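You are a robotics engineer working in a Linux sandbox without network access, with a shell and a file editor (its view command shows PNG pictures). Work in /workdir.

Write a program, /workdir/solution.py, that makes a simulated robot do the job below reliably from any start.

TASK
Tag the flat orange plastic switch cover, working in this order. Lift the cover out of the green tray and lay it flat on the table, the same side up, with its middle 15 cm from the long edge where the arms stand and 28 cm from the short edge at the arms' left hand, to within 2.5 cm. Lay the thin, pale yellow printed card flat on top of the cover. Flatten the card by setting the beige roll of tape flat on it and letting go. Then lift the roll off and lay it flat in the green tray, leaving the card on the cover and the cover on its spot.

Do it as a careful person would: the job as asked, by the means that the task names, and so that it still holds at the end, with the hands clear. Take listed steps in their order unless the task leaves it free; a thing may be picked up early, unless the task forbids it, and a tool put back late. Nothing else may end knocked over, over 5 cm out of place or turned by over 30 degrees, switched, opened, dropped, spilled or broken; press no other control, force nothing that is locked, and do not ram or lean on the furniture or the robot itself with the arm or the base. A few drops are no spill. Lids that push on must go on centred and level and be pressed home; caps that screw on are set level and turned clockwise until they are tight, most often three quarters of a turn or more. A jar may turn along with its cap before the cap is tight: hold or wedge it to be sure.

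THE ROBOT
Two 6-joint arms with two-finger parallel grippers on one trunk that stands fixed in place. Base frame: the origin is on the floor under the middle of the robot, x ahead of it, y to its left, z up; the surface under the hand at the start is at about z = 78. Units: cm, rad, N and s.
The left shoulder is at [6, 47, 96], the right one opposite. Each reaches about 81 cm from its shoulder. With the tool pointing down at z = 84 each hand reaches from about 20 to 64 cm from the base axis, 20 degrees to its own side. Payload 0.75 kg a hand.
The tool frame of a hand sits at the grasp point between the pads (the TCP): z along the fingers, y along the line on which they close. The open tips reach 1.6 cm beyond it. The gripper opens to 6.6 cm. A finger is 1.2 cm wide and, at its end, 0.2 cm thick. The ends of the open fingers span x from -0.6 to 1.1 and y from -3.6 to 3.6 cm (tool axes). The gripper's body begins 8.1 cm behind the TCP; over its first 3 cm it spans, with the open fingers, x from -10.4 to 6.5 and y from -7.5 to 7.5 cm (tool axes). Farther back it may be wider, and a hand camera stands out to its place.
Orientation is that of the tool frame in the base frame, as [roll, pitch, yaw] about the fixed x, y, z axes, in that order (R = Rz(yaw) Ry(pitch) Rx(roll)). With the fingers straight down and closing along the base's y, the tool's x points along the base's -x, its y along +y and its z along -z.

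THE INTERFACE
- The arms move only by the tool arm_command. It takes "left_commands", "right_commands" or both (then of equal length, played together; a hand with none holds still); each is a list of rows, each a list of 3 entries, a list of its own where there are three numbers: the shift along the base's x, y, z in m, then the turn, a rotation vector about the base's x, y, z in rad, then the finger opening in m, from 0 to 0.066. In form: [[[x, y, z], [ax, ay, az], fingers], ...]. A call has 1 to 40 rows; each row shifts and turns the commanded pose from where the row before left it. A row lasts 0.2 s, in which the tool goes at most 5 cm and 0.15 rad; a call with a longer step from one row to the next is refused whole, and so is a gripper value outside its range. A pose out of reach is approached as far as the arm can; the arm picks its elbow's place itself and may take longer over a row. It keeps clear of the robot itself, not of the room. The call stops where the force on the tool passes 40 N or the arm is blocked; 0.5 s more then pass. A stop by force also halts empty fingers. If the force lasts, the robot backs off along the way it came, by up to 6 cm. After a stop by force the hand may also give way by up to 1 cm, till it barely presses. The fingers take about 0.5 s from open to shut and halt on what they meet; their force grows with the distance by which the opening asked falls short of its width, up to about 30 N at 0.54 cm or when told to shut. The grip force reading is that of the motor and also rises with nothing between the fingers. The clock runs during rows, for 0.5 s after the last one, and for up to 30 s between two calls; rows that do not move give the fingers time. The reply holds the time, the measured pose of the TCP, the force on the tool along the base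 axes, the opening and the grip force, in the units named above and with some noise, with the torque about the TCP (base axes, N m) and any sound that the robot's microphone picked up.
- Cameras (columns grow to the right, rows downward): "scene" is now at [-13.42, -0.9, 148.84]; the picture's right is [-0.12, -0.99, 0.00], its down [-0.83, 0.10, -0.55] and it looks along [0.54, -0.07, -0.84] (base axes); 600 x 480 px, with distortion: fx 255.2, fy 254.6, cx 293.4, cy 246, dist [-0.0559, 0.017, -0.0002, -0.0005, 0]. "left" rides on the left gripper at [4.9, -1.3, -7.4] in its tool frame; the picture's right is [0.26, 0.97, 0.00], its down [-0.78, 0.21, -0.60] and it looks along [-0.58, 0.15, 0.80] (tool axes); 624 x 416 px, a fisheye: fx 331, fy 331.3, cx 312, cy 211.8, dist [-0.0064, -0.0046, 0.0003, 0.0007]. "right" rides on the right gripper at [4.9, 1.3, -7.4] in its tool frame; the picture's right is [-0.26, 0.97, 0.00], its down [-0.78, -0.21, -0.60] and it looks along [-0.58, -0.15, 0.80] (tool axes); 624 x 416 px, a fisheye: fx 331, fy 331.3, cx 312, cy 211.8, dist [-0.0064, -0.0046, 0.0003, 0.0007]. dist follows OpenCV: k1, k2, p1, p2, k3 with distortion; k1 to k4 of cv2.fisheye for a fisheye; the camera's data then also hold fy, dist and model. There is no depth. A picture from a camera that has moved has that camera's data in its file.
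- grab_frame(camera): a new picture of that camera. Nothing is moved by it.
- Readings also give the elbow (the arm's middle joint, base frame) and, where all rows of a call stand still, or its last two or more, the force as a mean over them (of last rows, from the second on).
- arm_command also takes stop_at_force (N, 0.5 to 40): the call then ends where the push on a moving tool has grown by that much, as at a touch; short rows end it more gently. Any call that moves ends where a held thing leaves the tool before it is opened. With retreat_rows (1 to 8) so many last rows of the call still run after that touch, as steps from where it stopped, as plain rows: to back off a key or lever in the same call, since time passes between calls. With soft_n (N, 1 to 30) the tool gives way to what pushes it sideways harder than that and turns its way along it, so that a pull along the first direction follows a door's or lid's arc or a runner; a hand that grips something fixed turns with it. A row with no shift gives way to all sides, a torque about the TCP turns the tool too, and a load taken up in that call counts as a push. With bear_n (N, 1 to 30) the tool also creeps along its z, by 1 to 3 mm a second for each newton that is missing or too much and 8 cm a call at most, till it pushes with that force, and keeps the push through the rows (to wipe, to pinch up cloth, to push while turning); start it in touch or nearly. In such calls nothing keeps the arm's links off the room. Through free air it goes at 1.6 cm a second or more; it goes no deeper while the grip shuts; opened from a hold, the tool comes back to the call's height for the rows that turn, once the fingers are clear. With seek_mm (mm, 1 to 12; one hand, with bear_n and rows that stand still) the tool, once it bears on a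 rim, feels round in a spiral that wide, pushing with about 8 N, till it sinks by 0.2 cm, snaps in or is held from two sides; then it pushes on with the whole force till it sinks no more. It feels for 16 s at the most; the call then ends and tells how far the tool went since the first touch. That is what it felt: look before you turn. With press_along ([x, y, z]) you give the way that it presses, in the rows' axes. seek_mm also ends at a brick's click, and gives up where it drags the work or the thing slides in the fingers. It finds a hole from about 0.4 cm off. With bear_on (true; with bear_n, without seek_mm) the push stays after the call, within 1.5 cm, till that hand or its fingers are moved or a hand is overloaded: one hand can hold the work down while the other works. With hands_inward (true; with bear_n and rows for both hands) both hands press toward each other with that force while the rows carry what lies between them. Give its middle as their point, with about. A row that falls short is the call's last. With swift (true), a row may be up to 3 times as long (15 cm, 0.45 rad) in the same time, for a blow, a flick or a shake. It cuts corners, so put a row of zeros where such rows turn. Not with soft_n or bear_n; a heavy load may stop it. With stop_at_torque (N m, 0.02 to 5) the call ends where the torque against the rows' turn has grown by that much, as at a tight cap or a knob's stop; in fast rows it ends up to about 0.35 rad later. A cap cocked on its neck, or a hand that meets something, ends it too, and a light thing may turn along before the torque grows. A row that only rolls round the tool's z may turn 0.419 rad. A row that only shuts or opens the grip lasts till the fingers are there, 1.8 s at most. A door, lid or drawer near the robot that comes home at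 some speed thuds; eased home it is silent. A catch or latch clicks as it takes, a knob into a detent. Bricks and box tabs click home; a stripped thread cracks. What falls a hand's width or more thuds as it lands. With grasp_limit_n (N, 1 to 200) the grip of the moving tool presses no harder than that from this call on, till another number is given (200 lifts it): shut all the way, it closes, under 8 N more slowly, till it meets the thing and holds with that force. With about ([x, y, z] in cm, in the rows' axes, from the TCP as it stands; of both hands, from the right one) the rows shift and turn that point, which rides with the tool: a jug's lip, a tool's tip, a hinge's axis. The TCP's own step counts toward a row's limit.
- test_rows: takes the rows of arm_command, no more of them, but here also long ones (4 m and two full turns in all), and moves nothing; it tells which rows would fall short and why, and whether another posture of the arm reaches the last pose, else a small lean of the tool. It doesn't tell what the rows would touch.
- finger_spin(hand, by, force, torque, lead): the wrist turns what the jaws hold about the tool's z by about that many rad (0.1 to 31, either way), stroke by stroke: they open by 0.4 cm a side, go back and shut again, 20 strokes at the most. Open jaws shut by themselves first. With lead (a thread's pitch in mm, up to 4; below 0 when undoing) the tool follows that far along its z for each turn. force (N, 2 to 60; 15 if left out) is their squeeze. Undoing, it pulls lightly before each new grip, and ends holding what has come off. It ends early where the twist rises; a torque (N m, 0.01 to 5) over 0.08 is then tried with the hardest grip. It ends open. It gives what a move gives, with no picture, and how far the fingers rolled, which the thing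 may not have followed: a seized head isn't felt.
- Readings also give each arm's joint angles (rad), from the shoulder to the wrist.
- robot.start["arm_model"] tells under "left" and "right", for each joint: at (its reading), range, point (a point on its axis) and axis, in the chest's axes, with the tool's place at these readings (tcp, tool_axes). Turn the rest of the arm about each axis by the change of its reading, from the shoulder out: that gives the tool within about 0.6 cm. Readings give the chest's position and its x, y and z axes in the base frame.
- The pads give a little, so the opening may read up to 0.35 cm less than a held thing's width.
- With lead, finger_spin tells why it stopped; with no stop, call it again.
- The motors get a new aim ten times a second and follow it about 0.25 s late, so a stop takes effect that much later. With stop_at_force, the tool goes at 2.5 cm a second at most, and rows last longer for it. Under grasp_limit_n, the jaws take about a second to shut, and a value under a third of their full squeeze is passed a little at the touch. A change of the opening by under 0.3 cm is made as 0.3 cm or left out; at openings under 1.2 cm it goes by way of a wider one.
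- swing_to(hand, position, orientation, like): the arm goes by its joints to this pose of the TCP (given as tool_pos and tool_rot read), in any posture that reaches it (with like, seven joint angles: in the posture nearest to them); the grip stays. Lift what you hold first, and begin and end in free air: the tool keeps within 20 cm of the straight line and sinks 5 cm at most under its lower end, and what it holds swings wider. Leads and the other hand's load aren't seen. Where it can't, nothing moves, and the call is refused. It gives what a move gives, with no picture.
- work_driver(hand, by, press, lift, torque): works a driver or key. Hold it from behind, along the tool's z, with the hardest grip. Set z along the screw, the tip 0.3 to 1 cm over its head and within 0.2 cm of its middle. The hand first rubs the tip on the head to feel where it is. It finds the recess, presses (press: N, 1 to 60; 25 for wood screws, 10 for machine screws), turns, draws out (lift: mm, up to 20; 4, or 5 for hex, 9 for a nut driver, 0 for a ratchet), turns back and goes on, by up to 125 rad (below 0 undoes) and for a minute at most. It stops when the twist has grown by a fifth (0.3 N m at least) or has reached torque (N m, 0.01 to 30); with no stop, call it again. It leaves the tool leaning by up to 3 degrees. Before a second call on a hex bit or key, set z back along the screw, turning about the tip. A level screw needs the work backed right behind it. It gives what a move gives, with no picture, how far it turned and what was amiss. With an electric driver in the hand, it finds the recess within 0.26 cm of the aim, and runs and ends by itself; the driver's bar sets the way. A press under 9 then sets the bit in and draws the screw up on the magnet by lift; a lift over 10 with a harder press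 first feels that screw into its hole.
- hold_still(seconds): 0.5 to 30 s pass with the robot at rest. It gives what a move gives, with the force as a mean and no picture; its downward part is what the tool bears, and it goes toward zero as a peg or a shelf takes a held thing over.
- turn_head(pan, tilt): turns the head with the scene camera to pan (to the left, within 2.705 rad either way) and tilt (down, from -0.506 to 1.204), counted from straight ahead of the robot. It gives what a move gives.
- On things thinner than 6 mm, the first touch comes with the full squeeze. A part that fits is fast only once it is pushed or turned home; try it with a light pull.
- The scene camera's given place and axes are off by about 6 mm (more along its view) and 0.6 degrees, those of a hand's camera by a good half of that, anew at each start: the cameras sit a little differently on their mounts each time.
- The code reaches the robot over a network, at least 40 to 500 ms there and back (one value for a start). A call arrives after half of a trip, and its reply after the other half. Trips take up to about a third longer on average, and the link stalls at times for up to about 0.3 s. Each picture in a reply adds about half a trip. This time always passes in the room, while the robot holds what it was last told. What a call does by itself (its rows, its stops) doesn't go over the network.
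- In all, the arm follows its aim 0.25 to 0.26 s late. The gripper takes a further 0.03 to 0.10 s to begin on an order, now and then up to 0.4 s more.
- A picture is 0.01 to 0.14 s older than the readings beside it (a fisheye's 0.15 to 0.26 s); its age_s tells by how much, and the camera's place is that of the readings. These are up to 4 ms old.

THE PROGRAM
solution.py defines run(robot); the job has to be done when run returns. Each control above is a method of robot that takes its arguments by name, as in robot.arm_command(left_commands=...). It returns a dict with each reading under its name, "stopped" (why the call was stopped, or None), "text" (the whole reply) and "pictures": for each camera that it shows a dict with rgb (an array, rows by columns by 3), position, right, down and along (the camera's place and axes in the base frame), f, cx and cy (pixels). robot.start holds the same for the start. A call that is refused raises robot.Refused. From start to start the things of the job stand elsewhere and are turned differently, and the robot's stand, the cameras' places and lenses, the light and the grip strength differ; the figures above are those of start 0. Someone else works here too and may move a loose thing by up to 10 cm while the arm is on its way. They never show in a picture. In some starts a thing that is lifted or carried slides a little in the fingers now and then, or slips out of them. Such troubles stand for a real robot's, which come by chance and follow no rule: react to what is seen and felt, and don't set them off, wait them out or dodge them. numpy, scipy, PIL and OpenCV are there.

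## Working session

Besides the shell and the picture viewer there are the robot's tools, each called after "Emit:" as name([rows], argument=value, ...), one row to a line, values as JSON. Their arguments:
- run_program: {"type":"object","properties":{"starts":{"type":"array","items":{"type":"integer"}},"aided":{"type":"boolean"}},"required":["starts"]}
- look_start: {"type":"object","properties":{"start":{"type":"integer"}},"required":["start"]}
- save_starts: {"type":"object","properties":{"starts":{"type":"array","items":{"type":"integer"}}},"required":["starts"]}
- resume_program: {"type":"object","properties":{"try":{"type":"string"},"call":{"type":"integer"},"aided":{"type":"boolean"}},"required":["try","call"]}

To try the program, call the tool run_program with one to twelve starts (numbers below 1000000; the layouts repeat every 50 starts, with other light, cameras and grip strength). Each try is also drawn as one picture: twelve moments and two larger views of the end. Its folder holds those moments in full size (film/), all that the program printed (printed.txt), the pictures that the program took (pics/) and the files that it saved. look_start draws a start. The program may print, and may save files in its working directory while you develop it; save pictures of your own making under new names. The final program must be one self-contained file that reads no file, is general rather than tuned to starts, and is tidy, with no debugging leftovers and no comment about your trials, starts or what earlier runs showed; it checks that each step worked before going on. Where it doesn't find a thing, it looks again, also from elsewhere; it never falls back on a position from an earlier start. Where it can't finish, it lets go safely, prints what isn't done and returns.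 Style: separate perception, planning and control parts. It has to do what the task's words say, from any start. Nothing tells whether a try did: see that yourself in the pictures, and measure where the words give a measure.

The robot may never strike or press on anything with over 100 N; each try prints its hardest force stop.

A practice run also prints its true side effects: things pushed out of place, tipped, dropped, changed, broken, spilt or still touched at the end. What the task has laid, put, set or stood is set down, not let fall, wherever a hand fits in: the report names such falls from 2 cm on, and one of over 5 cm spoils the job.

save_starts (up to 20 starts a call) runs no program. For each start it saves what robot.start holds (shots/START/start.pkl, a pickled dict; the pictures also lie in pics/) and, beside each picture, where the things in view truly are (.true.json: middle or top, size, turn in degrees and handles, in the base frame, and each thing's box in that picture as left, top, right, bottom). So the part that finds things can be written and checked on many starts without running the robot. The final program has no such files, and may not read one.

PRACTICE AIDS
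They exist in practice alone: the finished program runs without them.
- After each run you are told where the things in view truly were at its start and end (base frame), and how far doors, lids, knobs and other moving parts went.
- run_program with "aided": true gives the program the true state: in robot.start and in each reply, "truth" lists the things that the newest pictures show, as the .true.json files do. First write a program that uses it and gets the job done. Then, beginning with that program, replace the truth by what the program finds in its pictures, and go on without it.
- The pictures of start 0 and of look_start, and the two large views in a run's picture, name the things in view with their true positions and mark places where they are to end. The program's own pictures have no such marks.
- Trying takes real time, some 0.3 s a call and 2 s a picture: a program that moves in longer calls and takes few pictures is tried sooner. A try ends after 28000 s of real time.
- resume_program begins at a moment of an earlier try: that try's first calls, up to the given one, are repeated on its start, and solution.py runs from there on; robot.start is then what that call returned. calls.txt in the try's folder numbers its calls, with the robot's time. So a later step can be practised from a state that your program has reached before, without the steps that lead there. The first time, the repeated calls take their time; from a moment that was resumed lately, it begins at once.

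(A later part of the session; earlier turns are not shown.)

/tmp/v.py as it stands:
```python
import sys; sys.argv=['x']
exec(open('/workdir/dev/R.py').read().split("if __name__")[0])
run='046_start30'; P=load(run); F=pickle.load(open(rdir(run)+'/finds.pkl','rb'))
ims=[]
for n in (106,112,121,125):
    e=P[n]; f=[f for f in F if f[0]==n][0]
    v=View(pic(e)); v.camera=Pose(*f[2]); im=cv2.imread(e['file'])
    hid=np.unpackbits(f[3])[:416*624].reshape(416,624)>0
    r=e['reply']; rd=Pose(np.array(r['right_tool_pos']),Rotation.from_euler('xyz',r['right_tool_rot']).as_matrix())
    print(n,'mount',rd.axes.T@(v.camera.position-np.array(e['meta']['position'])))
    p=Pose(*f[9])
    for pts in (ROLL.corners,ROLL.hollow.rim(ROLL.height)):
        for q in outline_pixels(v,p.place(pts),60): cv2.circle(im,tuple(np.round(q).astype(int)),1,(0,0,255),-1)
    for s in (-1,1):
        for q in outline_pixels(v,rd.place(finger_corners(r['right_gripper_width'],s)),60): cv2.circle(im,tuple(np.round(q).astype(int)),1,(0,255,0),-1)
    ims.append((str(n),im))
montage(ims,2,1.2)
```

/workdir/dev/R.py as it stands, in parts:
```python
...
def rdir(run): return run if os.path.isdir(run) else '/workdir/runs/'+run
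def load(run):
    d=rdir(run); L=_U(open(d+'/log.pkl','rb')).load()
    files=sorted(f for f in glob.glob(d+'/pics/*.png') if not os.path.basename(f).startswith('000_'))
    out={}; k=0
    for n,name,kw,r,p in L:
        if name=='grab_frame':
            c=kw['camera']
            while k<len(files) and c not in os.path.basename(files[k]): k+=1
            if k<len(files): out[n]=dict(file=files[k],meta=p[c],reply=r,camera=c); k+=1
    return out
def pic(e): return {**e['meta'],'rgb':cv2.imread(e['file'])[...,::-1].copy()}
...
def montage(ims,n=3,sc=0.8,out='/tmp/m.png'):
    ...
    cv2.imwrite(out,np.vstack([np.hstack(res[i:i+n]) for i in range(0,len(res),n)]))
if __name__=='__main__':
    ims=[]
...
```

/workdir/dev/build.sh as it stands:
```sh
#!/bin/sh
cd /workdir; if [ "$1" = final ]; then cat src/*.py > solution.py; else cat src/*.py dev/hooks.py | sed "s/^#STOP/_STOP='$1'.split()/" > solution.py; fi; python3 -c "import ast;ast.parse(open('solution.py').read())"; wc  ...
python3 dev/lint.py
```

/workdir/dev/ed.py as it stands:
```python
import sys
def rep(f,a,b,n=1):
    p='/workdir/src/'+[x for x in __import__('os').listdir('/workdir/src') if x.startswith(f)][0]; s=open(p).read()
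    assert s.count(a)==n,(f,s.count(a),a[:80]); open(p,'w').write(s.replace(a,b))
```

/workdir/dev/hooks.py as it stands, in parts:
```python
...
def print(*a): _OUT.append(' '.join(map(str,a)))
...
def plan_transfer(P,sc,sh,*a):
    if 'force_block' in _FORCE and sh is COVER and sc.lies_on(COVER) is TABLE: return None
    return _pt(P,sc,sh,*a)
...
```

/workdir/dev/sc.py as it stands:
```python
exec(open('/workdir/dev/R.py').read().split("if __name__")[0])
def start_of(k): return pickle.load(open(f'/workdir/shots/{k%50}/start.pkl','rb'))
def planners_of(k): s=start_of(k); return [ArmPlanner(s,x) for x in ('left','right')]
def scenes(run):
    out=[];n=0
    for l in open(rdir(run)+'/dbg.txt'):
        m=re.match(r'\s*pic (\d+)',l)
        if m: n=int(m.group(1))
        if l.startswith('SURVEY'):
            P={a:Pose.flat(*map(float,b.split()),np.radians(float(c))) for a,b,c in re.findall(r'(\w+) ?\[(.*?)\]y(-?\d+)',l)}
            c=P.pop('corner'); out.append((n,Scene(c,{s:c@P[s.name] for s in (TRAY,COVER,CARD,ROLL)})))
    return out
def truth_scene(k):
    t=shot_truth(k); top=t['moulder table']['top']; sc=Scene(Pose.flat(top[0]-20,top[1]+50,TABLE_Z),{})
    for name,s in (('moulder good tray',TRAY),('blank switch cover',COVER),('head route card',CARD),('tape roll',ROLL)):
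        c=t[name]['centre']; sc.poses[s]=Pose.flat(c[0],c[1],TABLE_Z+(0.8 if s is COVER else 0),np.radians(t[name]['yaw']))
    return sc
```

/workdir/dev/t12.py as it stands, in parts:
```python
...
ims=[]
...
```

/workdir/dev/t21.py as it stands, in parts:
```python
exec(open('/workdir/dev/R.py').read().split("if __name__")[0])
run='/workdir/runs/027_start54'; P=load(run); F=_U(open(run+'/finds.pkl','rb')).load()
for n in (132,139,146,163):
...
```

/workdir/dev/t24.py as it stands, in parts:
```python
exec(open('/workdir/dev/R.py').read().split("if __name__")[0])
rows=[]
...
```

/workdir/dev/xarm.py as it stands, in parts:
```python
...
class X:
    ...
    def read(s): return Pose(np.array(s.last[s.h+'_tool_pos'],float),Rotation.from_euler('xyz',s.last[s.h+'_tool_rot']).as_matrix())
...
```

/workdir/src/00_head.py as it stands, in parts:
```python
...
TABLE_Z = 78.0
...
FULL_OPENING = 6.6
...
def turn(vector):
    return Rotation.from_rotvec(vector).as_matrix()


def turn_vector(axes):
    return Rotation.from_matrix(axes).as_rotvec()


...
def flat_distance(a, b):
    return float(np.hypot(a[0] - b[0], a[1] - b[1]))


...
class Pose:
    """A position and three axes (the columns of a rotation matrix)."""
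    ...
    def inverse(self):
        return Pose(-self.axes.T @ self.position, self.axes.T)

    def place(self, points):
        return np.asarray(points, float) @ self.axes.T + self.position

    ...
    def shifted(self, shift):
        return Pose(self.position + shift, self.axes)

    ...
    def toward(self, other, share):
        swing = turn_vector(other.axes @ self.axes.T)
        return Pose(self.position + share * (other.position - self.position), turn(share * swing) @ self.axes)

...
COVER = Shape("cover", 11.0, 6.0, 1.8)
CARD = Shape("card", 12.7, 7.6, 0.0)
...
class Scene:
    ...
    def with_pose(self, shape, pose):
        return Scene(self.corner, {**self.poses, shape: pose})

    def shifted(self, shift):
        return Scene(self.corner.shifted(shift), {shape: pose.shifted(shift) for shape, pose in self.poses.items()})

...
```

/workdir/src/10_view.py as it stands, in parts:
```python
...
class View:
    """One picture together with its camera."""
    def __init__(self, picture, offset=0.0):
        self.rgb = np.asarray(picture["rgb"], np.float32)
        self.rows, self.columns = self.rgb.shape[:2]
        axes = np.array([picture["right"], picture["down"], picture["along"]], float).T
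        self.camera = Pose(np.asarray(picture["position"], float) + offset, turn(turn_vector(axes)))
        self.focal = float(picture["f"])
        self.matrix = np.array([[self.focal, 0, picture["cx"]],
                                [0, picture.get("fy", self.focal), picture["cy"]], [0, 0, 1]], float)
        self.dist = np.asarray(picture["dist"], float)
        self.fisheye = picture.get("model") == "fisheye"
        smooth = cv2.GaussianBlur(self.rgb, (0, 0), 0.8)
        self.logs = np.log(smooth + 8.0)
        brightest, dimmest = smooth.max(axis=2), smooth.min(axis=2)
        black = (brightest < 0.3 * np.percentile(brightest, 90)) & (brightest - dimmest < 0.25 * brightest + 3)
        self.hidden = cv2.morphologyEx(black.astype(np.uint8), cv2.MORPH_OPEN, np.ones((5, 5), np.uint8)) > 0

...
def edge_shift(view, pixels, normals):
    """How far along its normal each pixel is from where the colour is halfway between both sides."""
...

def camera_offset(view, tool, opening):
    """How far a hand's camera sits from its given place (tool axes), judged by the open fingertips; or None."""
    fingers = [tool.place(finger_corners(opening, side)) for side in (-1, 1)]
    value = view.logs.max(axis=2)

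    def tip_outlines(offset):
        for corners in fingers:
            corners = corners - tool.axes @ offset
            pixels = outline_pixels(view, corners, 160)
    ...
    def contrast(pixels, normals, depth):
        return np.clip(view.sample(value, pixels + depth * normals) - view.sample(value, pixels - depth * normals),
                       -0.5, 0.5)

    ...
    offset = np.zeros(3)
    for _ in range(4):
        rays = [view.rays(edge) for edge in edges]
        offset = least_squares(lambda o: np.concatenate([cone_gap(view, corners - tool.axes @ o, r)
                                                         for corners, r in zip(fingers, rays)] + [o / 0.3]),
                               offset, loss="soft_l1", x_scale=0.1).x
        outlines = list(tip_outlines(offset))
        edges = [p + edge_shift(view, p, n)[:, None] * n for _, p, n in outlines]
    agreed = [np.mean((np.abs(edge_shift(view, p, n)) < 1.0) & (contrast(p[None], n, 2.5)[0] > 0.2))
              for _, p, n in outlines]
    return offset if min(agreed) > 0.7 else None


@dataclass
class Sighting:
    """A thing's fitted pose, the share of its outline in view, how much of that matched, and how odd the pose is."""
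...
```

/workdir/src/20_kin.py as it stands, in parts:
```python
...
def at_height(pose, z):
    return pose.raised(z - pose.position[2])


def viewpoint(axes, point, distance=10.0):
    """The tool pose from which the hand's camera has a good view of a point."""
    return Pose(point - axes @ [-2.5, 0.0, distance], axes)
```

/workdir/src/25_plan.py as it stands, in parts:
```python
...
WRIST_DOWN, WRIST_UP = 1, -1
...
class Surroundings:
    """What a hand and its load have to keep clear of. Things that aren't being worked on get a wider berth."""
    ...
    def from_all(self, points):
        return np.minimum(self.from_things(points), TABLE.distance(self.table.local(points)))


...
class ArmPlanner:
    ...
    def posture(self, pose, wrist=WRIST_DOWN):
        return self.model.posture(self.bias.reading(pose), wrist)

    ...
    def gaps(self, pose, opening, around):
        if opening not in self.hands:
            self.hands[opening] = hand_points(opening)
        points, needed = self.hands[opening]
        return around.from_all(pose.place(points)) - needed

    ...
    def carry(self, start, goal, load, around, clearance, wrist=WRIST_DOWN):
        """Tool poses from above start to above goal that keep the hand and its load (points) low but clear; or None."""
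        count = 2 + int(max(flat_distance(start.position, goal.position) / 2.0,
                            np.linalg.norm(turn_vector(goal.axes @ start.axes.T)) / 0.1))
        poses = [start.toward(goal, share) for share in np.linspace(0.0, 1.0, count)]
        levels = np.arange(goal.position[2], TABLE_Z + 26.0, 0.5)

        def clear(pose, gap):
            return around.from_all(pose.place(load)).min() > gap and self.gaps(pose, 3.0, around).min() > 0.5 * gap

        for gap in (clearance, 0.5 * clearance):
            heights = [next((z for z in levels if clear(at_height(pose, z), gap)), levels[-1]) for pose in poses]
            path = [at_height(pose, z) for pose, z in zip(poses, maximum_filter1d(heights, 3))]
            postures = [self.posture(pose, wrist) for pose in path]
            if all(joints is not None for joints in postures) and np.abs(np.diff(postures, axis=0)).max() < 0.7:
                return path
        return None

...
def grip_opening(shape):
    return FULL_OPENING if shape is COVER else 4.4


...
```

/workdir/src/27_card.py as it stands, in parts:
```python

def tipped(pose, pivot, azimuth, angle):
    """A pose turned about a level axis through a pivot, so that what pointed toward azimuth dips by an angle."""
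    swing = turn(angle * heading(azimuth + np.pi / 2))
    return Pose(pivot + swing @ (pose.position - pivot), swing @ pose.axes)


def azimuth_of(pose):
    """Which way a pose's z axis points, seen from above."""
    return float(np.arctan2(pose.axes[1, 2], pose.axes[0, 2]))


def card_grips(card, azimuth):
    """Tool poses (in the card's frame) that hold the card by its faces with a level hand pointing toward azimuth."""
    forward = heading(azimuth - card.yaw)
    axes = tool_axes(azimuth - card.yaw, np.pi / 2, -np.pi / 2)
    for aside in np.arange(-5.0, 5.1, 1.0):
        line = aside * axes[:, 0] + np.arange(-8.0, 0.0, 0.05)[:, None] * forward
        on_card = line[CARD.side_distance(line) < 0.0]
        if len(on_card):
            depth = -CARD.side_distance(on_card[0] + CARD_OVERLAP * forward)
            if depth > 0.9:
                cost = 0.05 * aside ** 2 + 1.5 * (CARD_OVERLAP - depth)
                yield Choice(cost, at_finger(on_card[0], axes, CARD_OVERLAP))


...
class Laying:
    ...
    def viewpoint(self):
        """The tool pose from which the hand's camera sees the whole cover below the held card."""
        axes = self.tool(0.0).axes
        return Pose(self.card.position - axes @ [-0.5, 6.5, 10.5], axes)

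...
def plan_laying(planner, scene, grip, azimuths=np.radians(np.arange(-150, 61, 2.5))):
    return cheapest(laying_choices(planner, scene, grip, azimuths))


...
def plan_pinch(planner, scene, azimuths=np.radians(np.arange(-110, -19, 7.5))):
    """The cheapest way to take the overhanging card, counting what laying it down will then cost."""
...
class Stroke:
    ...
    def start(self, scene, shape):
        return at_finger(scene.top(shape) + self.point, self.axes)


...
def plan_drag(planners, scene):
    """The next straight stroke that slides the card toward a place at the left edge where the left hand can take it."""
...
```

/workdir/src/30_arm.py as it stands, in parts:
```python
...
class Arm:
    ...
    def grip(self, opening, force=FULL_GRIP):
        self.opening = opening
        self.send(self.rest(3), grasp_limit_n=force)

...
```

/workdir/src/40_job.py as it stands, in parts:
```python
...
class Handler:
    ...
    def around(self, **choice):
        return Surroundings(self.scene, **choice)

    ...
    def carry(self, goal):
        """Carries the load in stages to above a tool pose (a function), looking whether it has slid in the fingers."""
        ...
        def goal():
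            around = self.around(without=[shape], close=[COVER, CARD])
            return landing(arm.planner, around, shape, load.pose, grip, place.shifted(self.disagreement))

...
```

View /tmp/m.png

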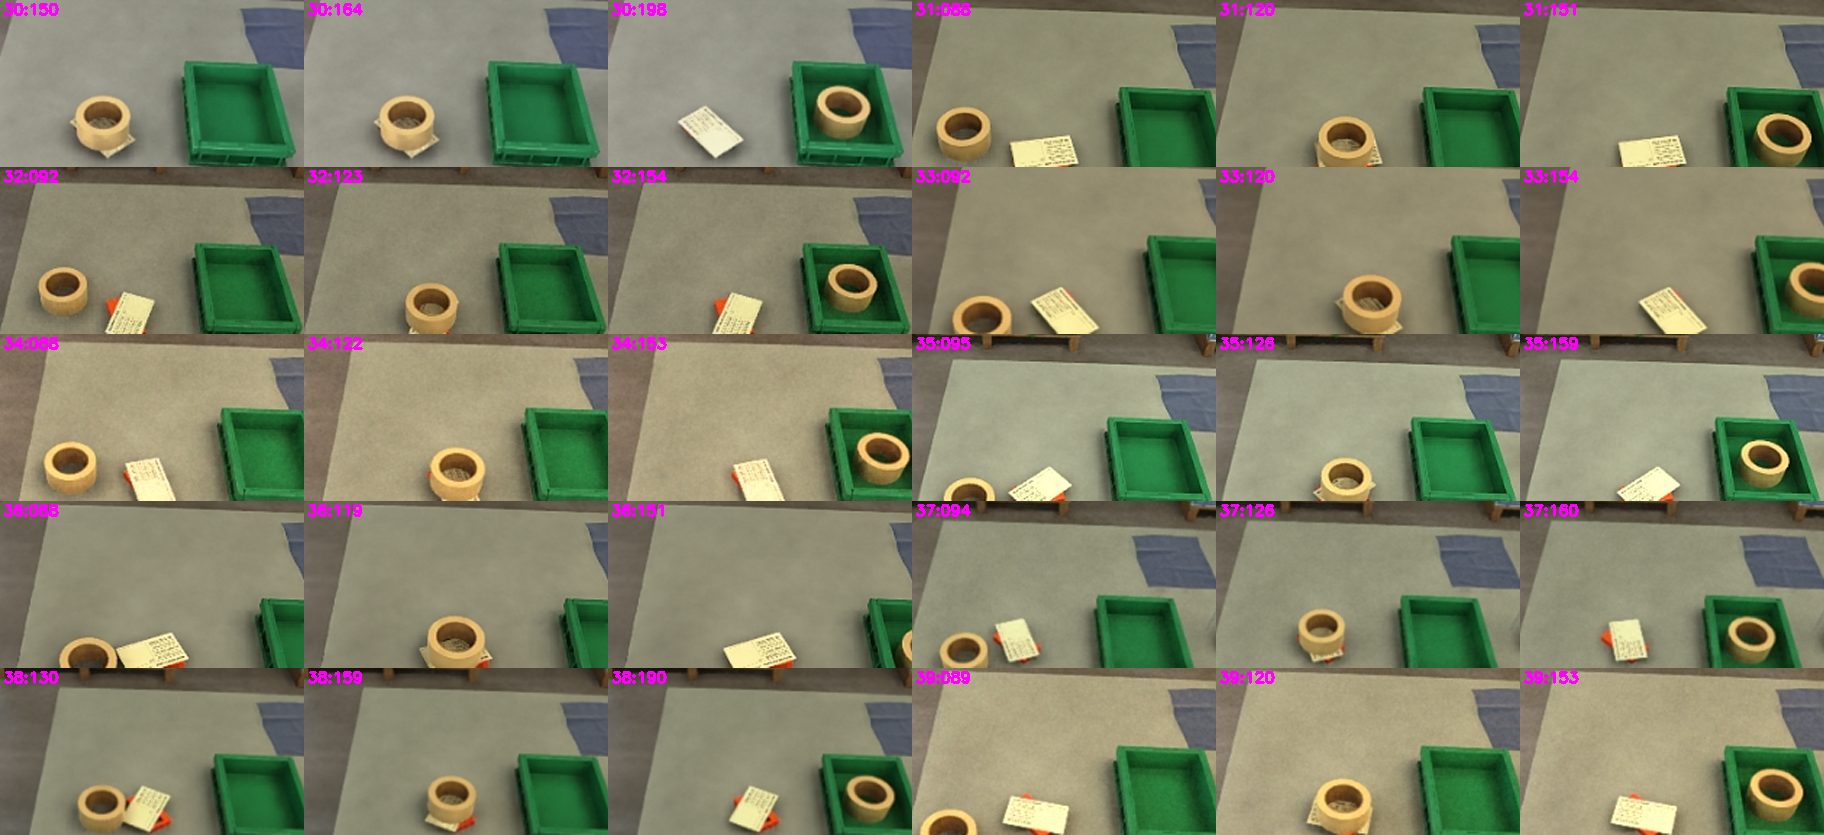

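```bash
cd /workdir && python3 - <<'E'
s=open('/tmp/v.py').read()
s=s.replace("r=e['reply'];","r=[x[3] for x in pickle.load(open(rdir(run)+'/log.pkl','rb')) if x[0]<n and 'right_tool_pos' in x[3]][-1];").replace("montage(ims,2,1.2)","montage(ims,2,1.0)")
open('/tmp/v.py','w').write(s)
E
python3 /tmp/v.py && python3 - <<'E'
import pickle,numpy as np
L=pickle.load(open('/workdir/runs/046_start30/log.pkl','rb'))
for x in L:
    if 108<=x[0]<=116 and 'right_tool_pos' in x[3]: print(x[0],x[3]['right_tool_pos'],x[3]['right_force'],x[3]['right_joint angles'],x[3]['right_elbow'])
E
```

```text
106 mount [0. 0. 0.]
112 mount [0. 0. 0.]
121 mount [0. 0. 0.]
125 mount [0. 0. 0.]
108 [47.69, -1.97, 89.34] [13.5, 20.1, -2.8] [0.929, 0.665, 0.0, 1.257, -0.492, 0.749, 0.887] [19.88, -28.4, 115.9]
109 [49.53, -1.72, 87.37] [-14.2, -15.6, 3.0] [0.904, 0.738, 0.0, 1.19, -0.483, 0.73, 0.867] [21.19, -27.69, 114.18]
110 [49.7, -1.61, 87.4] [3.1, 5.3, 5.5] [0.904, 0.742, 0.0, 1.192, -0.496, 0.717, 0.866] [21.2, -27.59, 114.11]
111 [49.65, -1.64, 87.14] [0.4, 1.3, 3.8] [0.904, 0.744, 0.0, 1.192, -0.492, 0.717, 0.862] [21.32, -27.6, 113.99]
113 [51.74, -0.48, 85.93] [-16.1, -17.2, 14.2] [0.887, 0.831, 0.0, 1.079, -0.482, 0.707, 0.848] [22.6, -26.71, 111.78]
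114 [51.9, -0.38, 85.91] [-19.2, -20.8, 23.3] [0.887, 0.84, 0.0, 1.066, -0.483, 0.71, 0.85] [22.59, -26.59, 111.6]
115 [51.49, -1.63, 88.56] [-1.8, -0.6, -8.4] [0.88, 0.81, 0.0, 0.998, -0.405, 0.885, 0.737] [22.5, -27.09, 112.4]
116 [39.91, -48.63, 115.42] [12.6, 1.2, 7.6] [-0.058, -0.332, 0.0, 1.669, 0.017, 1.342, 0.003] [1.79, -46.78, 126.32]
```

View /tmp/m.png

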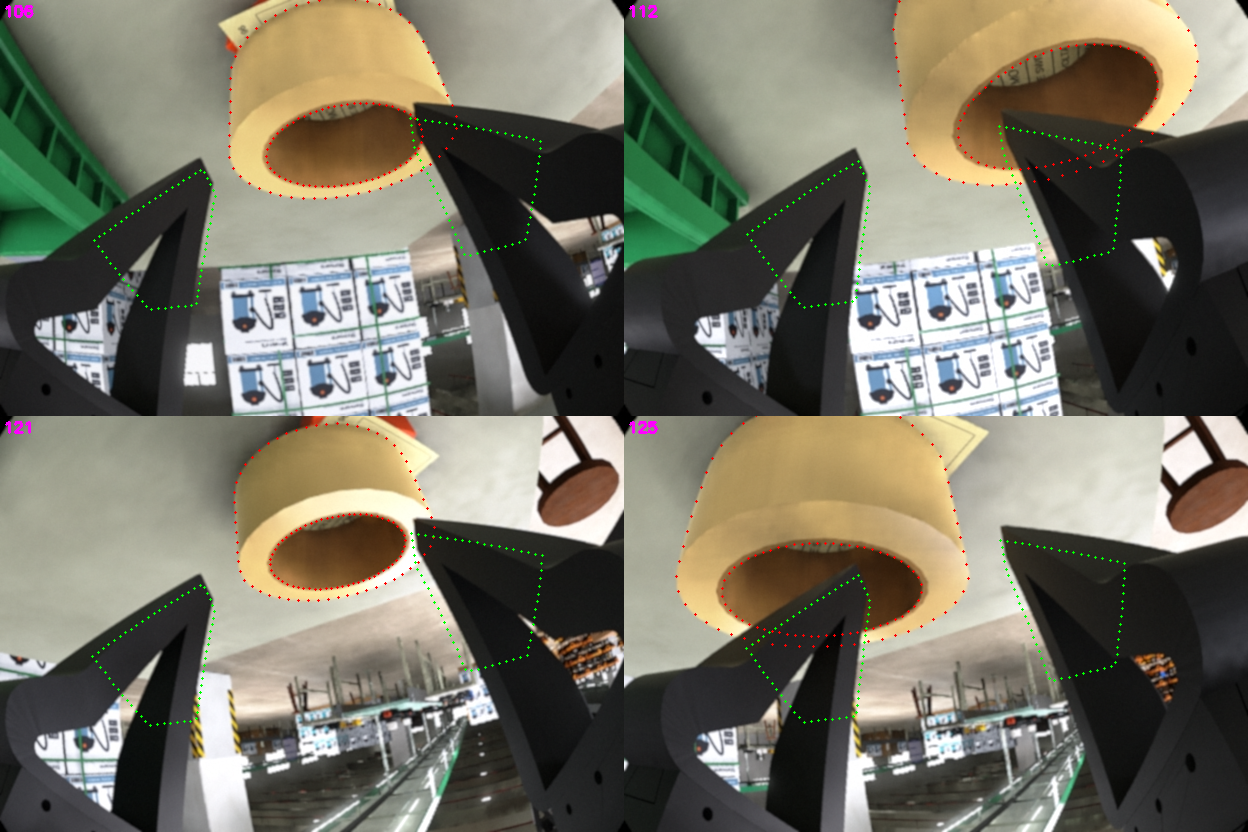

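```bash
cd /workdir && cat > /tmp/v2.py <<'E'
import sys; sys.argv=['x']
exec(open('/workdir/dev/R.py').read().split("if __name__")[0])
bad=[];allm=[]
for d in sorted(glob.glob('/workdir/runs/04[0346]_*')+glob.glob('/workdir/runs/039_*')):
    L=pickle.load(open(d+'/log.pkl','rb')); F=pickle.load(open(d+'/finds.pkl','rb')); meta={x[0]:(x[2]['camera'],x[4]) for x in L if x[1]=='grab_frame'}
    z={'left':[],'right':[]}
    for f in F:
        c,p=meta[f[0]]
        if c!='scene': z[c].append(np.linalg.norm(f[2][0]-np.array(p[c]['position'])))
    for c in z:
        if z[c]:
            allm.append(z[c][-1])
            if min(z[c])<1e-6: bad.append((d[-12:],c,sum(np.array(z[c])<1e-6),len(z[c])))
print(len(allm),np.percentile(allm,[10,50,90,100]),bad)
s=open('/workdir/src/10_view.py').read(); a=s.index('def camera_offset'); b=s.index('@dataclass\nclass Sighting')
exec(s[a:b].replace("    return offset if","    print('   ',offset,np.round(agreed,2),[np.round(np.mean(contrast(p[None], n, 2.5)[0] > 0.2),2) for _,p,n in outlines],[np.round(np.median(edge_shift(view,p,n)),2) for _,p,n in outlines]); OUT[:]=outlines\n    return offset if"))
OUT=[]
run='046_start30'; P=load(run); L=pickle.load(open(rdir(run)+'/log.pkl','rb')); ims=[]
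for n in (7,106,121):
    e=P[n]; r=[x[3] for x in L if x[0]<n and 'right_tool_pos' in x[3]][-1]; rd=Pose(np.array(r['right_tool_pos']),Rotation.from_euler('xyz',r['right_tool_rot']).as_matrix())
    camera_offset(View(pic(e)),rd,r['right_gripper_width']); im=cv2.resize(cv2.imread(e['file']),None,fx=3,fy=3,interpolation=cv2.INTER_CUBIC)
    for _,p,_ in OUT:
        for q in p: cv2.circle(im,tuple(np.round(q*3+1).astype(int)),1,(0,255,0),-1)
    ims.append(np.hstack([im[400:720,420:720],im[260:580,1200:1500]]))
cv2.imwrite('/tmp/m.png',np.hstack(ims))
E
python3 /tmp/v2.py
```

```text
100 [0.18 0.36 0.65 0.88] [('039_start113', 'right', np.int64(6), 21), ('043_start155', 'right', np.int64(13), 13), ('/046_start30', 'right', np.int64(16), 16), ('/046_start38', 'right', np.int64(18), 18)]
    [-0.54 -0.14  0.04] [0.9  0.69] [np.float64(1.0), np.float64(1.0)] [np.float32(-0.46), np.float32(0.6)]
    [-0.48 -0.14  0.05] [0.94 0.69] [np.float64(1.0), np.float64(1.0)] [np.float32(-0.48), np.float32(0.67)]
    [-0.43 -0.13  0.02] [0.9  0.67] [np.float64(1.0), np.float64(1.0)] [np.float32(-0.51), np.float32(0.63)]
```

View /tmp/m.png

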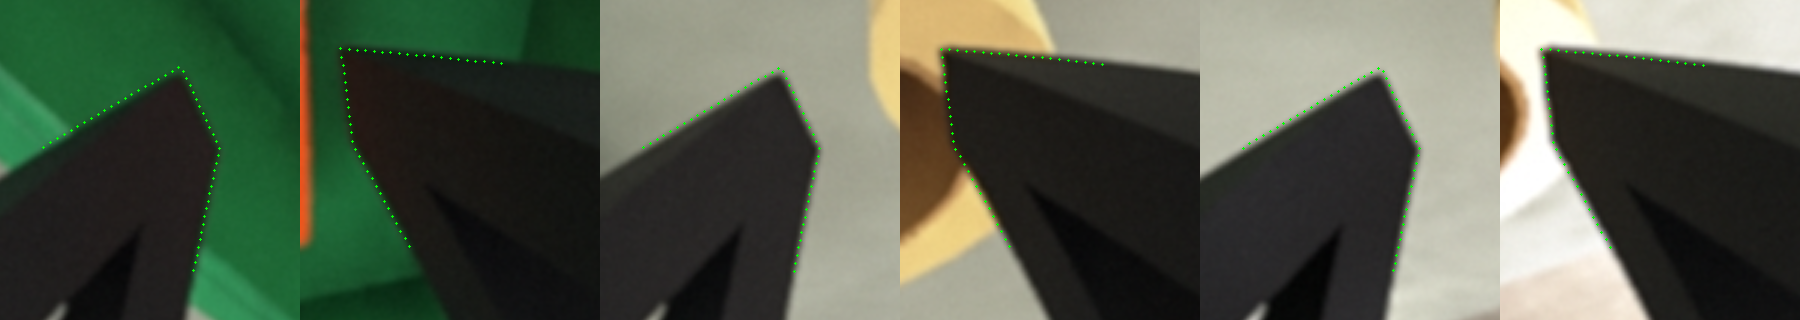

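```bash
cd /workdir && cat > /tmp/v3.py <<'E'
import sys; sys.argv=['x']
exec(open('/workdir/dev/R.py').read().split("if __name__")[0])
s=open('/workdir/src/10_view.py').read(); a=s.index('def camera_offset'); b=s.index('@dataclass\nclass Sighting')
exec(s[a:b].replace("    return offset if min(agreed) > 0.7 else None","    return offset,[min(np.mean((np.abs(edge_shift(view, p, n)) < t) & (contrast(p[None], n, 2.5)[0] > 0.2)) for _, p, n in outlines) for t in (1.0,1.7)]"))
rows=[]
for d in sorted(glob.glob('/workdir/runs/04[0346]_*')+glob.glob('/workdir/runs/039_*')):
    P=load(d); L=pickle.load(open(d+'/log.pkl','rb'))
    for c in ('left','right'):
        res=[]
        for n,e in P.items():
            if e['camera']!=c or n<=0: continue
            r=[x[3] for x in L if x[0]<n and c+'_tool_pos' in x[3]][-1]
            if r[c+'_gripper_width']<6.4: continue
            rd=Pose(np.array(r[c+'_tool_pos']),Rotation.from_euler('xyz',r[c+'_tool_rot']).as_matrix())
            res.append((n,*camera_offset(View(pic(e)),rd,r[c+'_gripper_width'])))
        if len(res)>=3:
            med=np.median([x[1] for x in res],axis=0)
            rows+=[(d[-12:],c,n,np.linalg.norm(o-med),*ag) for n,o,ag in res]
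A=np.array([r[3:] for r in rows]); print(len(A))
for k,name in ((1,'old'),(2,'new')):
    ok=A[:,k]>0.7; print(name,'accepted',ok.mean().round(3),'dev pct',np.percentile(A[ok,0],[50,90,99,100]).round(2),'rejected dev',np.sort(A[~ok,0]).round(2)[-8:])
E
python3 /tmp/v3.py
```

```text
436
old accepted 0.729 dev pct [0.05 0.11 0.39 0.46] rejected dev [0.85 0.91 0.97 1.   1.07 1.98 2.12 2.98]
new accepted 0.83 dev pct [0.05 0.11 0.4  0.46] rejected dev [0.85 0.91 0.97 1.   1.07 1.98 2.12 2.98]
```

```bash
cd /workdir && cat > /tmp/e.py <<'E'
exec(open('dev/ed.py').read())
rep('10','np.abs(edge_shift(view, p, n)) < 1.0)','np.abs(edge_shift(view, p, n)) < 1.7)')
rep('25','return FULL_OPENING if shape is COVER else 4.4','return FULL_OPENING if shape is COVER else 5.0')
E
python3 /tmp/e.py; cat dev/sim.py; ls shots | tr '\n' ' '
```

```text
# offline walk through the plans: sim.py seeds [disturb]
exec(open('/workdir/dev/sc.py').read())
from multiprocessing import Pool
import time
def tl(leg): return f"{leg.side[0]}{np.degrees(np.arccos(-leg.grip.axes[2,2])):.0f}"
def jig(rng,p,s=0.6,a=0.04): return Pose.flat(*(p.position+np.r_[rng.normal(0,s,2),0]),p.yaw+rng.normal(0,a))
def one(a):
    k,seed,dist=a; rng=np.random.default_rng(k*100+seed); sc=truth_scene(k); PL=planners_of(k); out=[]; t0=time.time()
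    sc=sc.shifted(np.r_[rng.normal(0,0.8,2),0])
    def beside(sc,sh,at,yaw):
        for _ in range(300):
            d=rng.uniform(5,10.5)*heading(rng.uniform(0,6.3)); p=Pose.flat(*(at+d)[:2],TABLE_Z,yaw+rng.uniform(-.4,.4)); pts=p.place(sh.skeleton)+(0.5 if sh is CARD else 0.1)*UP
            ok=Surroundings(sc,without=[sh,CARD],close=[COVER,CARD,ROLL]).from_things(pts).min()>0.3 and TABLE.side_distance(sc.table.local(pts)).max()<0
            if sh is ROLL: ok=ok and CARD.side_distance(sc.poses[CARD].local(pts)).min()>0
            if ok: out.append(f"[{sh.name}@{d[:2].round()}]"); return sc.with_pose(sh,p)
        return sc
    if dist==1:
        sh=[COVER,CARD,ROLL][rng.integers(3)]
        for _ in range(100):
            d=rng.uniform(3,10)*heading(rng.uniform(0,6.3)); p=sc.poses[sh].shifted(d); pts=p.place(sh.skeleton)
            ok=Surroundings(sc,without=[sh],close=[COVER,CARD,ROLL]).from_things(pts+0.1*UP).min()>0.0 and TABLE.side_distance(sc.table.local(pts)).max()<0
            if ok: sc=sc.with_pose(sh,p); out.append(f"[{sh.name}{d[:2].round()}]"); break
    cleared=[0]
    def transfer(sc,sh,pos,yaw=None):
        for _ in range(3):
            leg=plan_transfer(PL,sc,sh,pos,yaw)
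            if leg is None: return sc,False
            out.append(sh.name[0]+':'+tl(leg)); 
            pl=PL[leg.side=='right']; ar=Surroundings(sc,without=[sh],close=[COVER,CARD]); held=leg.grip.inverse()
            if pl.carry(leg.pick@leg.grip,leg.place@leg.grip,held.place(sh.skeleton),ar,CLEARANCE[sh]) is None: out.append('NOCARRY')
            sc=sc.with_pose(sh,jig(rng,leg.place))
            if flat_distance(leg.place.position,pos)<3: return sc,True
        return sc,False
    def clear(sc):
        cleared[0]+=1; p=plan_clearing(PL,sc) if cleared[0]<3 else None
        out.append('clear')
        return (sc,False) if p is None else transfer(sc,ROLL,p)
    def fail(w): return f"FAIL {k}/{seed} {w} "+' '.join(out)
    while True:
        sc,ok=transfer(sc,COVER,sc.spot,sc.poses[CARD].yaw+0.8)
        if ok: break
        tm=(sc.poses[TRAY].position-sc.poses[COVER].position)*[1,1,0]
        if sc.lies_on(COVER) is TRAY and np.linalg.norm(tm)>1:
            c=plan_slide(PL,sc,COVER,np.zeros(3),tm)
            if c.then is not None: out.append('slidecover'); sc=sc.with_pose(COVER,jig(rng,sc.poses[COVER].shifted(tm),0.3)); continue
        if plan_cover_shift(PL,sc).then is not None: out.append('shift'); sc=sc.with_pose(COVER,at_height(Pose.flat(*sc.spot,sc.poses[COVER].yaw),TABLE_Z)); break
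        sc,ok=clear(sc)
        if not ok: return fail('cover')
    if dist==2: sc=beside(sc,CARD,sc.poses[COVER].position,sc.poses[COVER].yaw+rng.uniform(-.6,.6))
    for i in range(8):
        pinch,drag=plan_pinch(PL[0],sc),plan_drag(PL,sc)
        if pinch.cost<drag.cost+1.0: break
        if drag.then is None:
            sc,ok=clear(sc)
            if not ok: return fail('card')
            continue
        out.append(f"d{drag.then.side[0]}{np.linalg.norm(drag.then.shift):.0f}"); sc=sc.with_pose(CARD,jig(rng,sc.poses[CARD].shifted(drag.then.shift),0.25))
    else: return fail('drags')
    c=plan_laying(PL[0],sc,pinch.then.grip); l=c.then
    if PL[0].carry(pinch.then.shut,l.viewpoint(),pinch.then.grip.inverse().place(CARD.skeleton),Surroundings(sc,without=[CARD]),2.0,WRIST_UP) is None: out.append('NOCARRY')
    b=pivot_reach(sc.poses[COVER],l.card,near_edge(l.card@l.grip),l.azimuth)
    out.append(f"lay(az{np.degrees(l.azimuth):.0f} dip{np.degrees(l.tilt):.0f}-{np.degrees(l.dip):.0f} off{flat_distance(l.card.position,sc.poses[COVER].position):.1f} r{b[0]:.0f} b{b[1]:.1f} y{np.degrees(wrap(l.card.yaw-sc.poses[COVER].yaw,np.pi)):.0f} c{c.cost:.0f})")
    sc=sc.with_pose(CARD,jig(rng,l.card))
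    sc,ok=transfer(sc,ROLL,(sc.top(COVER)+sc.poses[CARD].position)/2)
    if not ok: return fail('stack')
    if dist==2: sc=beside(sc,ROLL,sc.poses[COVER].position,0.0)
    sc,ok=transfer(sc,ROLL,sc.poses[TRAY].place([0,0,.8]))
    if not ok: return fail('tray')
    return f"{k}/{seed} {sc.spot[:2].round()} "+' '.join(out)+f" {time.time()-t0:.0f}s"
if __name__=='__main__':
    ks=eval(sys.argv[3]) if len(sys.argv)>3 else range(30)
    with Pool(2) as p:
        for r in p.imap(one,[(k,s,int(sys.argv[2])) for s in eval(sys.argv[1]) for k in ks]): print(r,flush=True)
0 1 10 11 12 13 14 15 16 17 18 19 2 20 21 22 23 24 25 26 27 28 29 3 4 5 6 7 8 9 
```

Emit:
save_starts(starts=[30,31,32,33,34,35,36,37,38,39])

```text
shots/30: start.pkl, pics/000_scene.true.json, pics/000_right.true.json, pics/000_left.true.json
shots/31: start.pkl, pics/000_scene.true.json, pics/000_right.true.json, pics/000_left.true.json
shots/32: start.pkl, pics/000_scene.true.json, pics/000_right.true.json, pics/000_left.true.json
shots/33: start.pkl, pics/000_scene.true.json, pics/000_right.true.json, pics/000_left.true.json
shots/34: start.pkl, pics/000_scene.true.json, pics/000_right.true.json, pics/000_left.true.json
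shots/35: start.pkl, pics/000_scene.true.json, pics/000_right.true.json, pics/000_left.true.json
shots/36: start.pkl, pics/000_scene.true.json, pics/000_right.true.json, pics/000_left.true.json
shots/37: start.pkl, pics/000_scene.true.json, pics/000_right.true.json, pics/000_left.true.json
shots/38: start.pkl, pics/000_scene.true.json, pics/000_right.true.json, pics/000_left.true.json
shots/39: start.pkl, pics/000_scene.true.json, pics/000_right.true.json, pics/000_left.true.json
```

```bash
cd /workdir && cat dev/sc.py; cat > dev/t29.py <<'E'
# carrying the card: how often is no path found, with the errors of a real hand, and why
exec(open('/workdir/dev/sc.py').read())
from multiprocessing import Pool
def why(pl,start,goal,load,around):
    out=[]
    count=2+int(max(flat_distance(start.position,goal.position)/2.0,np.linalg.norm(turn_vector(goal.axes@start.axes.T))/0.1))
    poses=[start.toward(goal,s) for s in np.linspace(0,1,count)]; levels=np.arange(goal.position[2],TABLE_Z+26,0.5)
    clear=lambda p,g: around.from_all(p.place(load)).min()>g and pl.gaps(p,3.0,around).min()>0.5*g
    h=maximum_filter1d([next((z for z in levels if clear(at_height(p,z),2.0)),levels[-1]) for p in poses],3)
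    lim=pl.model.limits.copy(); pl.model.limits=lim*0+[-9,9]
    q=[pl.posture(at_height(p,z),WRIST_UP) for p,z in zip(poses,h)]; pl.model.limits=lim
    if any(j is None for j in q): return 'reach'
    q=np.array(q); return f"h{h.max():.0f} min{q.min(0)} max{q.max(0)} jump{np.abs(np.diff(q,axis=0)).max():.2f}"
def one(k):
    rng=np.random.default_rng(k); res=[]; PL=planners_of(k)
    for rep in range(2):
        sc=truth_scene(k).shifted(np.r_[rng.normal(0,0.8,2),0]); leg=plan_transfer(PL,sc,COVER,sc.spot,sc.poses[CARD].yaw+0.8)
        if leg is None or flat_distance(leg.place.position,sc.spot)>1: continue
        sc=sc.with_pose(COVER,leg.place)
        for i in range(4):
            pinch,drag=plan_pinch(PL[0],sc),plan_drag(PL,sc)
            if pinch.cost<drag.cost+1.0 or drag.then is None: break
            sc=sc.with_pose(CARD,sc.poses[CARD].shifted(drag.then.shift+np.r_[rng.normal(0,0.3,2),0]))
        if pinch.then is None: continue
        p=pinch.then; l=plan_laying(PL[0],sc,p.grip).then; load=p.grip.inverse().place(CARD.skeleton); ar=Surroundings(sc,without=[CARD]); bad=[]
        for t in range(12):
            s=Pose(p.shut.position+rng.normal(0,[1.3,1.3,0.5]),turn(rng.normal(0,0.05,3))@p.shut.axes)
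            if PL[0].posture(s,WRIST_UP) is None: continue
            if PL[0].carry(s,l.viewpoint(),load,ar,2.0,WRIST_UP) is None: bad.append(why(PL[0],s,l.viewpoint(),load,ar))
        if bad: res.append(f"{k} az{np.degrees(azimuth_of(p.shut)):.0f}->{np.degrees(l.azimuth):.0f} {len(bad)}/12 {bad[0]}")
    return res
if __name__=='__main__':
    with Pool(2) as p:
        for r in p.imap(one,eval(sys.argv[1])):
            for x in r: print(x,flush=True)
    print(planners_of(0)[0].model.limits.T)
E
time python3 dev/t29.py '[k for k in range(40) if k not in (19,37)]'
```

```text
exec(open('/workdir/dev/R.py').read().split("if __name__")[0])
def start_of(k): return pickle.load(open(f'/workdir/shots/{k%50}/start.pkl','rb'))
def planners_of(k): s=start_of(k); return [ArmPlanner(s,x) for x in ('left','right')]
def scenes(run):
    out=[];n=0
    for l in open(rdir(run)+'/dbg.txt'):
        m=re.match(r'\s*pic (\d+)',l)
        if m: n=int(m.group(1))
        if l.startswith('SURVEY'):
            P={a:Pose.flat(*map(float,b.split()),np.radians(float(c))) for a,b,c in re.findall(r'(\w+) ?\[(.*?)\]y(-?\d+)',l)}
            c=P.pop('corner'); out.append((n,Scene(c,{s:c@P[s.name] for s in (TRAY,COVER,CARD,ROLL)})))
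    return out
def truth_scene(k):
    t=shot_truth(k); top=t['moulder table']['top']; sc=Scene(Pose.flat(top[0]-20,top[1]+50,TABLE_Z),{})
    for name,s in (('moulder good tray',TRAY),('blank switch cover',COVER),('head route card',CARD),('tape roll',ROLL)):
        c=t[name]['centre']; sc.poses[s]=Pose.flat(c[0],c[1],TABLE_Z+(0.8 if s is COVER else 0),np.radians(t[name]['yaw']))
    return sc
16 az-65->-2 2/12 h91 min[ 0.03  0.48  1.01 -1.68 -1.04 -0.09] max[ 1.1   0.83  1.77  2.19 -0.14  2.78] jump0.83multiprocessing.pool.RemoteTraceback: 
"""
Traceback (most recent call last):
  File "/workdir/dev/t29.py", line 17, in one
    sc=truth_scene(k).shifted(np.r_[rng.normal(0,0.8,2),0]); leg=plan_transfer(PL,sc,COVER,sc.spot,sc.poses[CARD].yaw+0.8)
       ~~~~~~~~~~~^^^
  File "<string>", line 16, in truth_scene
KeyError: 'centre'
"""

The above exception was the direct cause of the following exception:

Traceback (most recent call last):
  File "/workdir/dev/t29.py", line 34, in <module>
    for r in p.imap(one,eval(sys.argv[1])):
             ~~~~~~^^^^^^^^^^^^^^^^^^^^^^^
KeyError: 'centre'

real	2m41.773s
user	5m19.350s
sys	0m0.286s
```

```bash
cd /workdir && cat > /tmp/e.py <<'E'
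exec(open('dev/ed.py').read())
rep('25','''        """Tool poses from above start to above goal that keep the hand and its load (points) low but clear; or None."""
        count = 2 + int(max(flat_distance(start.position, goal.position) / 2.0,
                            np.linalg.norm(turn_vector(goal.axes @ start.axes.T)) / 0.1))
        poses = [start.toward(goal, share) for share in np.linspace(0.0, 1.0, count)]
        levels''','''        """Tool poses from above start to above goal that keep the hand and its load (points) low but clear; or None.

        Where the even way would take the wrist through its straight posture, the hand turns later or earlier.
        """
        count = 2 + int(max(flat_distance(start.position, goal.position) / 2.0,
                            np.linalg.norm(turn_vector(goal.axes @ start.axes.T)) / 0.1))
        levels''')
rep('25','''        for gap in (clearance, 0.5 * clearance):
            heights''','''        for gap, lag in product((clearance, 0.5 * clearance), (1.0, 2.0, 3.0, 0.6)):
            poses = [Pose(start.toward(goal, share).position, start.toward(goal, share ** lag).axes)
                     for share in np.linspace(0.0, 1.0, count)]
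            heights''')
E
cp src/25_plan.py /tmp/25_old.py
python3 - <<'E'
exec(open('/workdir/dev/sc.py').read())
ok=[]
for k in range(40):
    try: truth_scene(k); ok.append(k)
    except Exception as e: print('no truth',k)
E
sed -i 's/for rep in range(2)/for rep in range(int(sys.argv[2]))/' dev/t29.py; echo OLD; python3 dev/t29.py '[16,38]' 6; python3 /tmp/e.py; echo NEW; python3 dev/t29.py '[16,38]' 6
```

```text
no truth 19
no truth 30
no truth 35
no truth 37
OLD
16 az-65->-2 2/12 h91 min[ 0.03  0.48  1.01 -1.68 -1.04 -0.09] max[ 1.1   0.83  1.77  2.19 -0.14  2.78] jump0.83
38 az-95->-15 12/12 h91 min[ 0.06  0.5   0.9  -1.8  -1.39 -0.31] max[ 1.1   0.89  1.76  2.26 -0.08  2.63] jump1.39
38 az-95->-15 12/12 h91 min[ 0.09  0.51  0.88 -1.87 -1.42 -0.28] max[ 1.14  0.9   1.73  2.26 -0.08  2.61] jump1.34
38 az-95->-15 12/12 h91 min[ 0.14  0.51  0.9  -1.78 -1.37 -0.3 ] max[ 1.1   0.89  1.75  2.26 -0.09  2.57] jump1.28
38 az-95->-20 3/12 h91 min[ 0.16  0.54  1.05 -1.83 -1.4  -0.11] max[ 1.14  0.85  1.73  2.04 -0.15  2.74] jump0.98
[[-3.05 -1.82  0.03 -3.05 -1.83 -3.05]
 [ 3.05  1.22  3.11  3.05  2.2   3.05]]
NEW
16 az-65->-2 2/12 h91 min[ 0.03  0.48  1.01 -1.68 -1.04 -0.09] max[ 1.1   0.83  1.77  2.19 -0.14  2.78] jump0.83
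38 az-95->-15 12/12 h91 min[ 0.06  0.5   0.9  -1.8  -1.39 -0.31] max[ 1.1   0.89  1.76  2.26 -0.08  2.63] jump1.39
38 az-95->-15 12/12 h91 min[ 0.09  0.51  0.88 -1.87 -1.42 -0.28] max[ 1.14  0.9   1.73  2.26 -0.08  2.61] jump1.34
38 az-95->-15 12/12 h91 min[ 0.14  0.51  0.9  -1.78 -1.37 -0.3 ] max[ 1.1   0.89  1.75  2.26 -0.09  2.57] jump1.28
38 az-95->-20 1/12 h91 min[ 0.16  0.54  1.05 -1.83 -1.4  -0.11] max[ 1.14  0.85  1.73  2.04 -0.15  2.74] jump0.98
[[-3.05 -1.82  0.03 -3.05 -1.83 -3.05]
 [ 3.05  1.22  3.11  3.05  2.2   3.05]]
```

```bash
cd /workdir && cp /tmp/25_old.py src/25_plan.py && cat > /tmp/e.py <<'E'
exec(open('dev/ed.py').read())
rep('25','''        """Tool poses from above start to above goal that keep the hand and its load (points) low but clear; or None."""
        count = 2 + int(max(flat_distance(start.position, goal.position) / 2.0,
                            np.linalg.norm(turn_vector(goal.axes @ start.axes.T)) / 0.1))
        poses = [start.toward(goal, share) for share in np.linspace(0.0, 1.0, count)]
        levels''','''        """Tool poses from above start to above goal that keep the hand and its load (points) low but clear; or None.

        A level hand is tipped up on its way if its wrist would otherwise pass through the straight posture.
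        """
        count = 2 + int(max(flat_distance(start.position, goal.position) / 2.0,
                            np.linalg.norm(turn_vector(goal.axes @ start.axes.T)) / 0.1))
        shares = np.linspace(0.0, 1.0, count)
        even = [start.toward(goal, share) for share in shares]
        levels''')
rep('25','''        for gap in (clearance, 0.5 * clearance):
            heights''','''        for gap, tip in product((clearance, 0.5 * clearance), (0.0, 0.25, 0.45) if wrist == WRIST_UP else (0.0,)):
            poses = [tipped(pose, pose.position, azimuth_of(pose), -tip * np.sin(np.pi * share))
                     for pose, share in zip(even, shares)]
            heights''')
E
python3 /tmp/e.py; python3 dev/t29.py '[16,38]' 8; time python3 dev/t29.py '[k for k in range(40) if k not in (19,30,35,37,16,38)]' 2
```

```text
[[-3.05 -1.82  0.03 -3.05 -1.83 -3.05]
 [ 3.05  1.22  3.11  3.05  2.2   3.05]]
[[-3.05 -1.82  0.03 -3.05 -1.83 -3.05]
 [ 3.05  1.22  3.11  3.05  2.2   3.05]]
real	3m10.520s
user	6m4.330s
sys	0m0.259s
```

```bash
cd /workdir && python3 - <<'E'
s=open('src/27_card.py').read()
a=s.index('def tipped'); b=s.index('def card_grips')
blk=s[a:b]; open('src/27_card.py','w').write(s[:a]+s[b:])
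k=open('src/20_kin.py').read()
k=k.replace('def viewpoint(axes',blk+'def viewpoint(axes',1); open('src/20_kin.py','w').write(k)
E
dev/build.sh final; ls runs/045_start30/pics/*.png | sed 's/.*\///' | tr '\n' ' '; K='[k for k in range(40) if k not in (19,30,35,37)]'; (time python3 dev/sim.py '[1]' 0 "$K") > /tmp/s0.txt 2>&1; grep -c . /tmp/s0.txt; grep -E "FAIL|NOCARRY|clear|real" /tmp/s0.txt | cut -c1-160; grep -oE "r:[lr][0-9]+" /tmp/s0.txt | sort | uniq -c | tr '\n' ' '
```

```text
2133 solution.py
000_left.png 000_right.png 000_scene.png 005_scene.png 008_right.png 009_scene.png 012_right.png 017_scene.png 020_right.png 021_scene.png 027_right.png 033_right.png 038_scene.png 041_right.png 042_scene.png 046_right.png 048_right.png 053_right.png 056_right.png 058_right.png 060_right.png 061_scene.png 071_scene.png 075_left.png 076_scene.png 082_left.png 088_left.png 093_scene.png 099_left.png 100_scene.png 102_left.png 109_scene.png 110_left.png 121_scene.png 126_left.png 127_scene.png 130_left.png 134_left.png 137_left.png 139_left.png 140_scene.png 141_scene.png 150_scene.png 153_right.png 154_scene.png 159_right.png 164_scene.png 167_right.png 168_scene.png 172_right.png 177_right.png 180_right.png 182_right.png 184_right.png 187_right.png 188_scene.png 198_scene.png 39
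real	1m53.883s
      4 r:l10      19 r:l20       3 r:l28       1 r:l35       1 r:l42      13 r:r0      18 r:r10       8 r:r20       6 r:r28 
```

```bash
cd /workdir && cat > /tmp/v4.py <<'E'
import sys; sys.argv=['x']
exec(open('/workdir/dev/R.py').read().split("if __name__")[0])
d='/workdir/runs/045_start30/pics/'
fs=[f for f in sorted(glob.glob(d+'*right.png')) if 150<int(os.path.basename(f)[:3])<170][:2]
print(json.load(open(fs[0][:-4]+'.json')).keys())
montage([(os.path.basename(f),cv2.imread(f)) for f in fs],2,0.9)
E
python3 /tmp/v4.py
```

```text
dict_keys(['position', 'right', 'down', 'along', 'f', 'cx', 'cy', 'fy', 'dist', 'model', 'age_s'])
```

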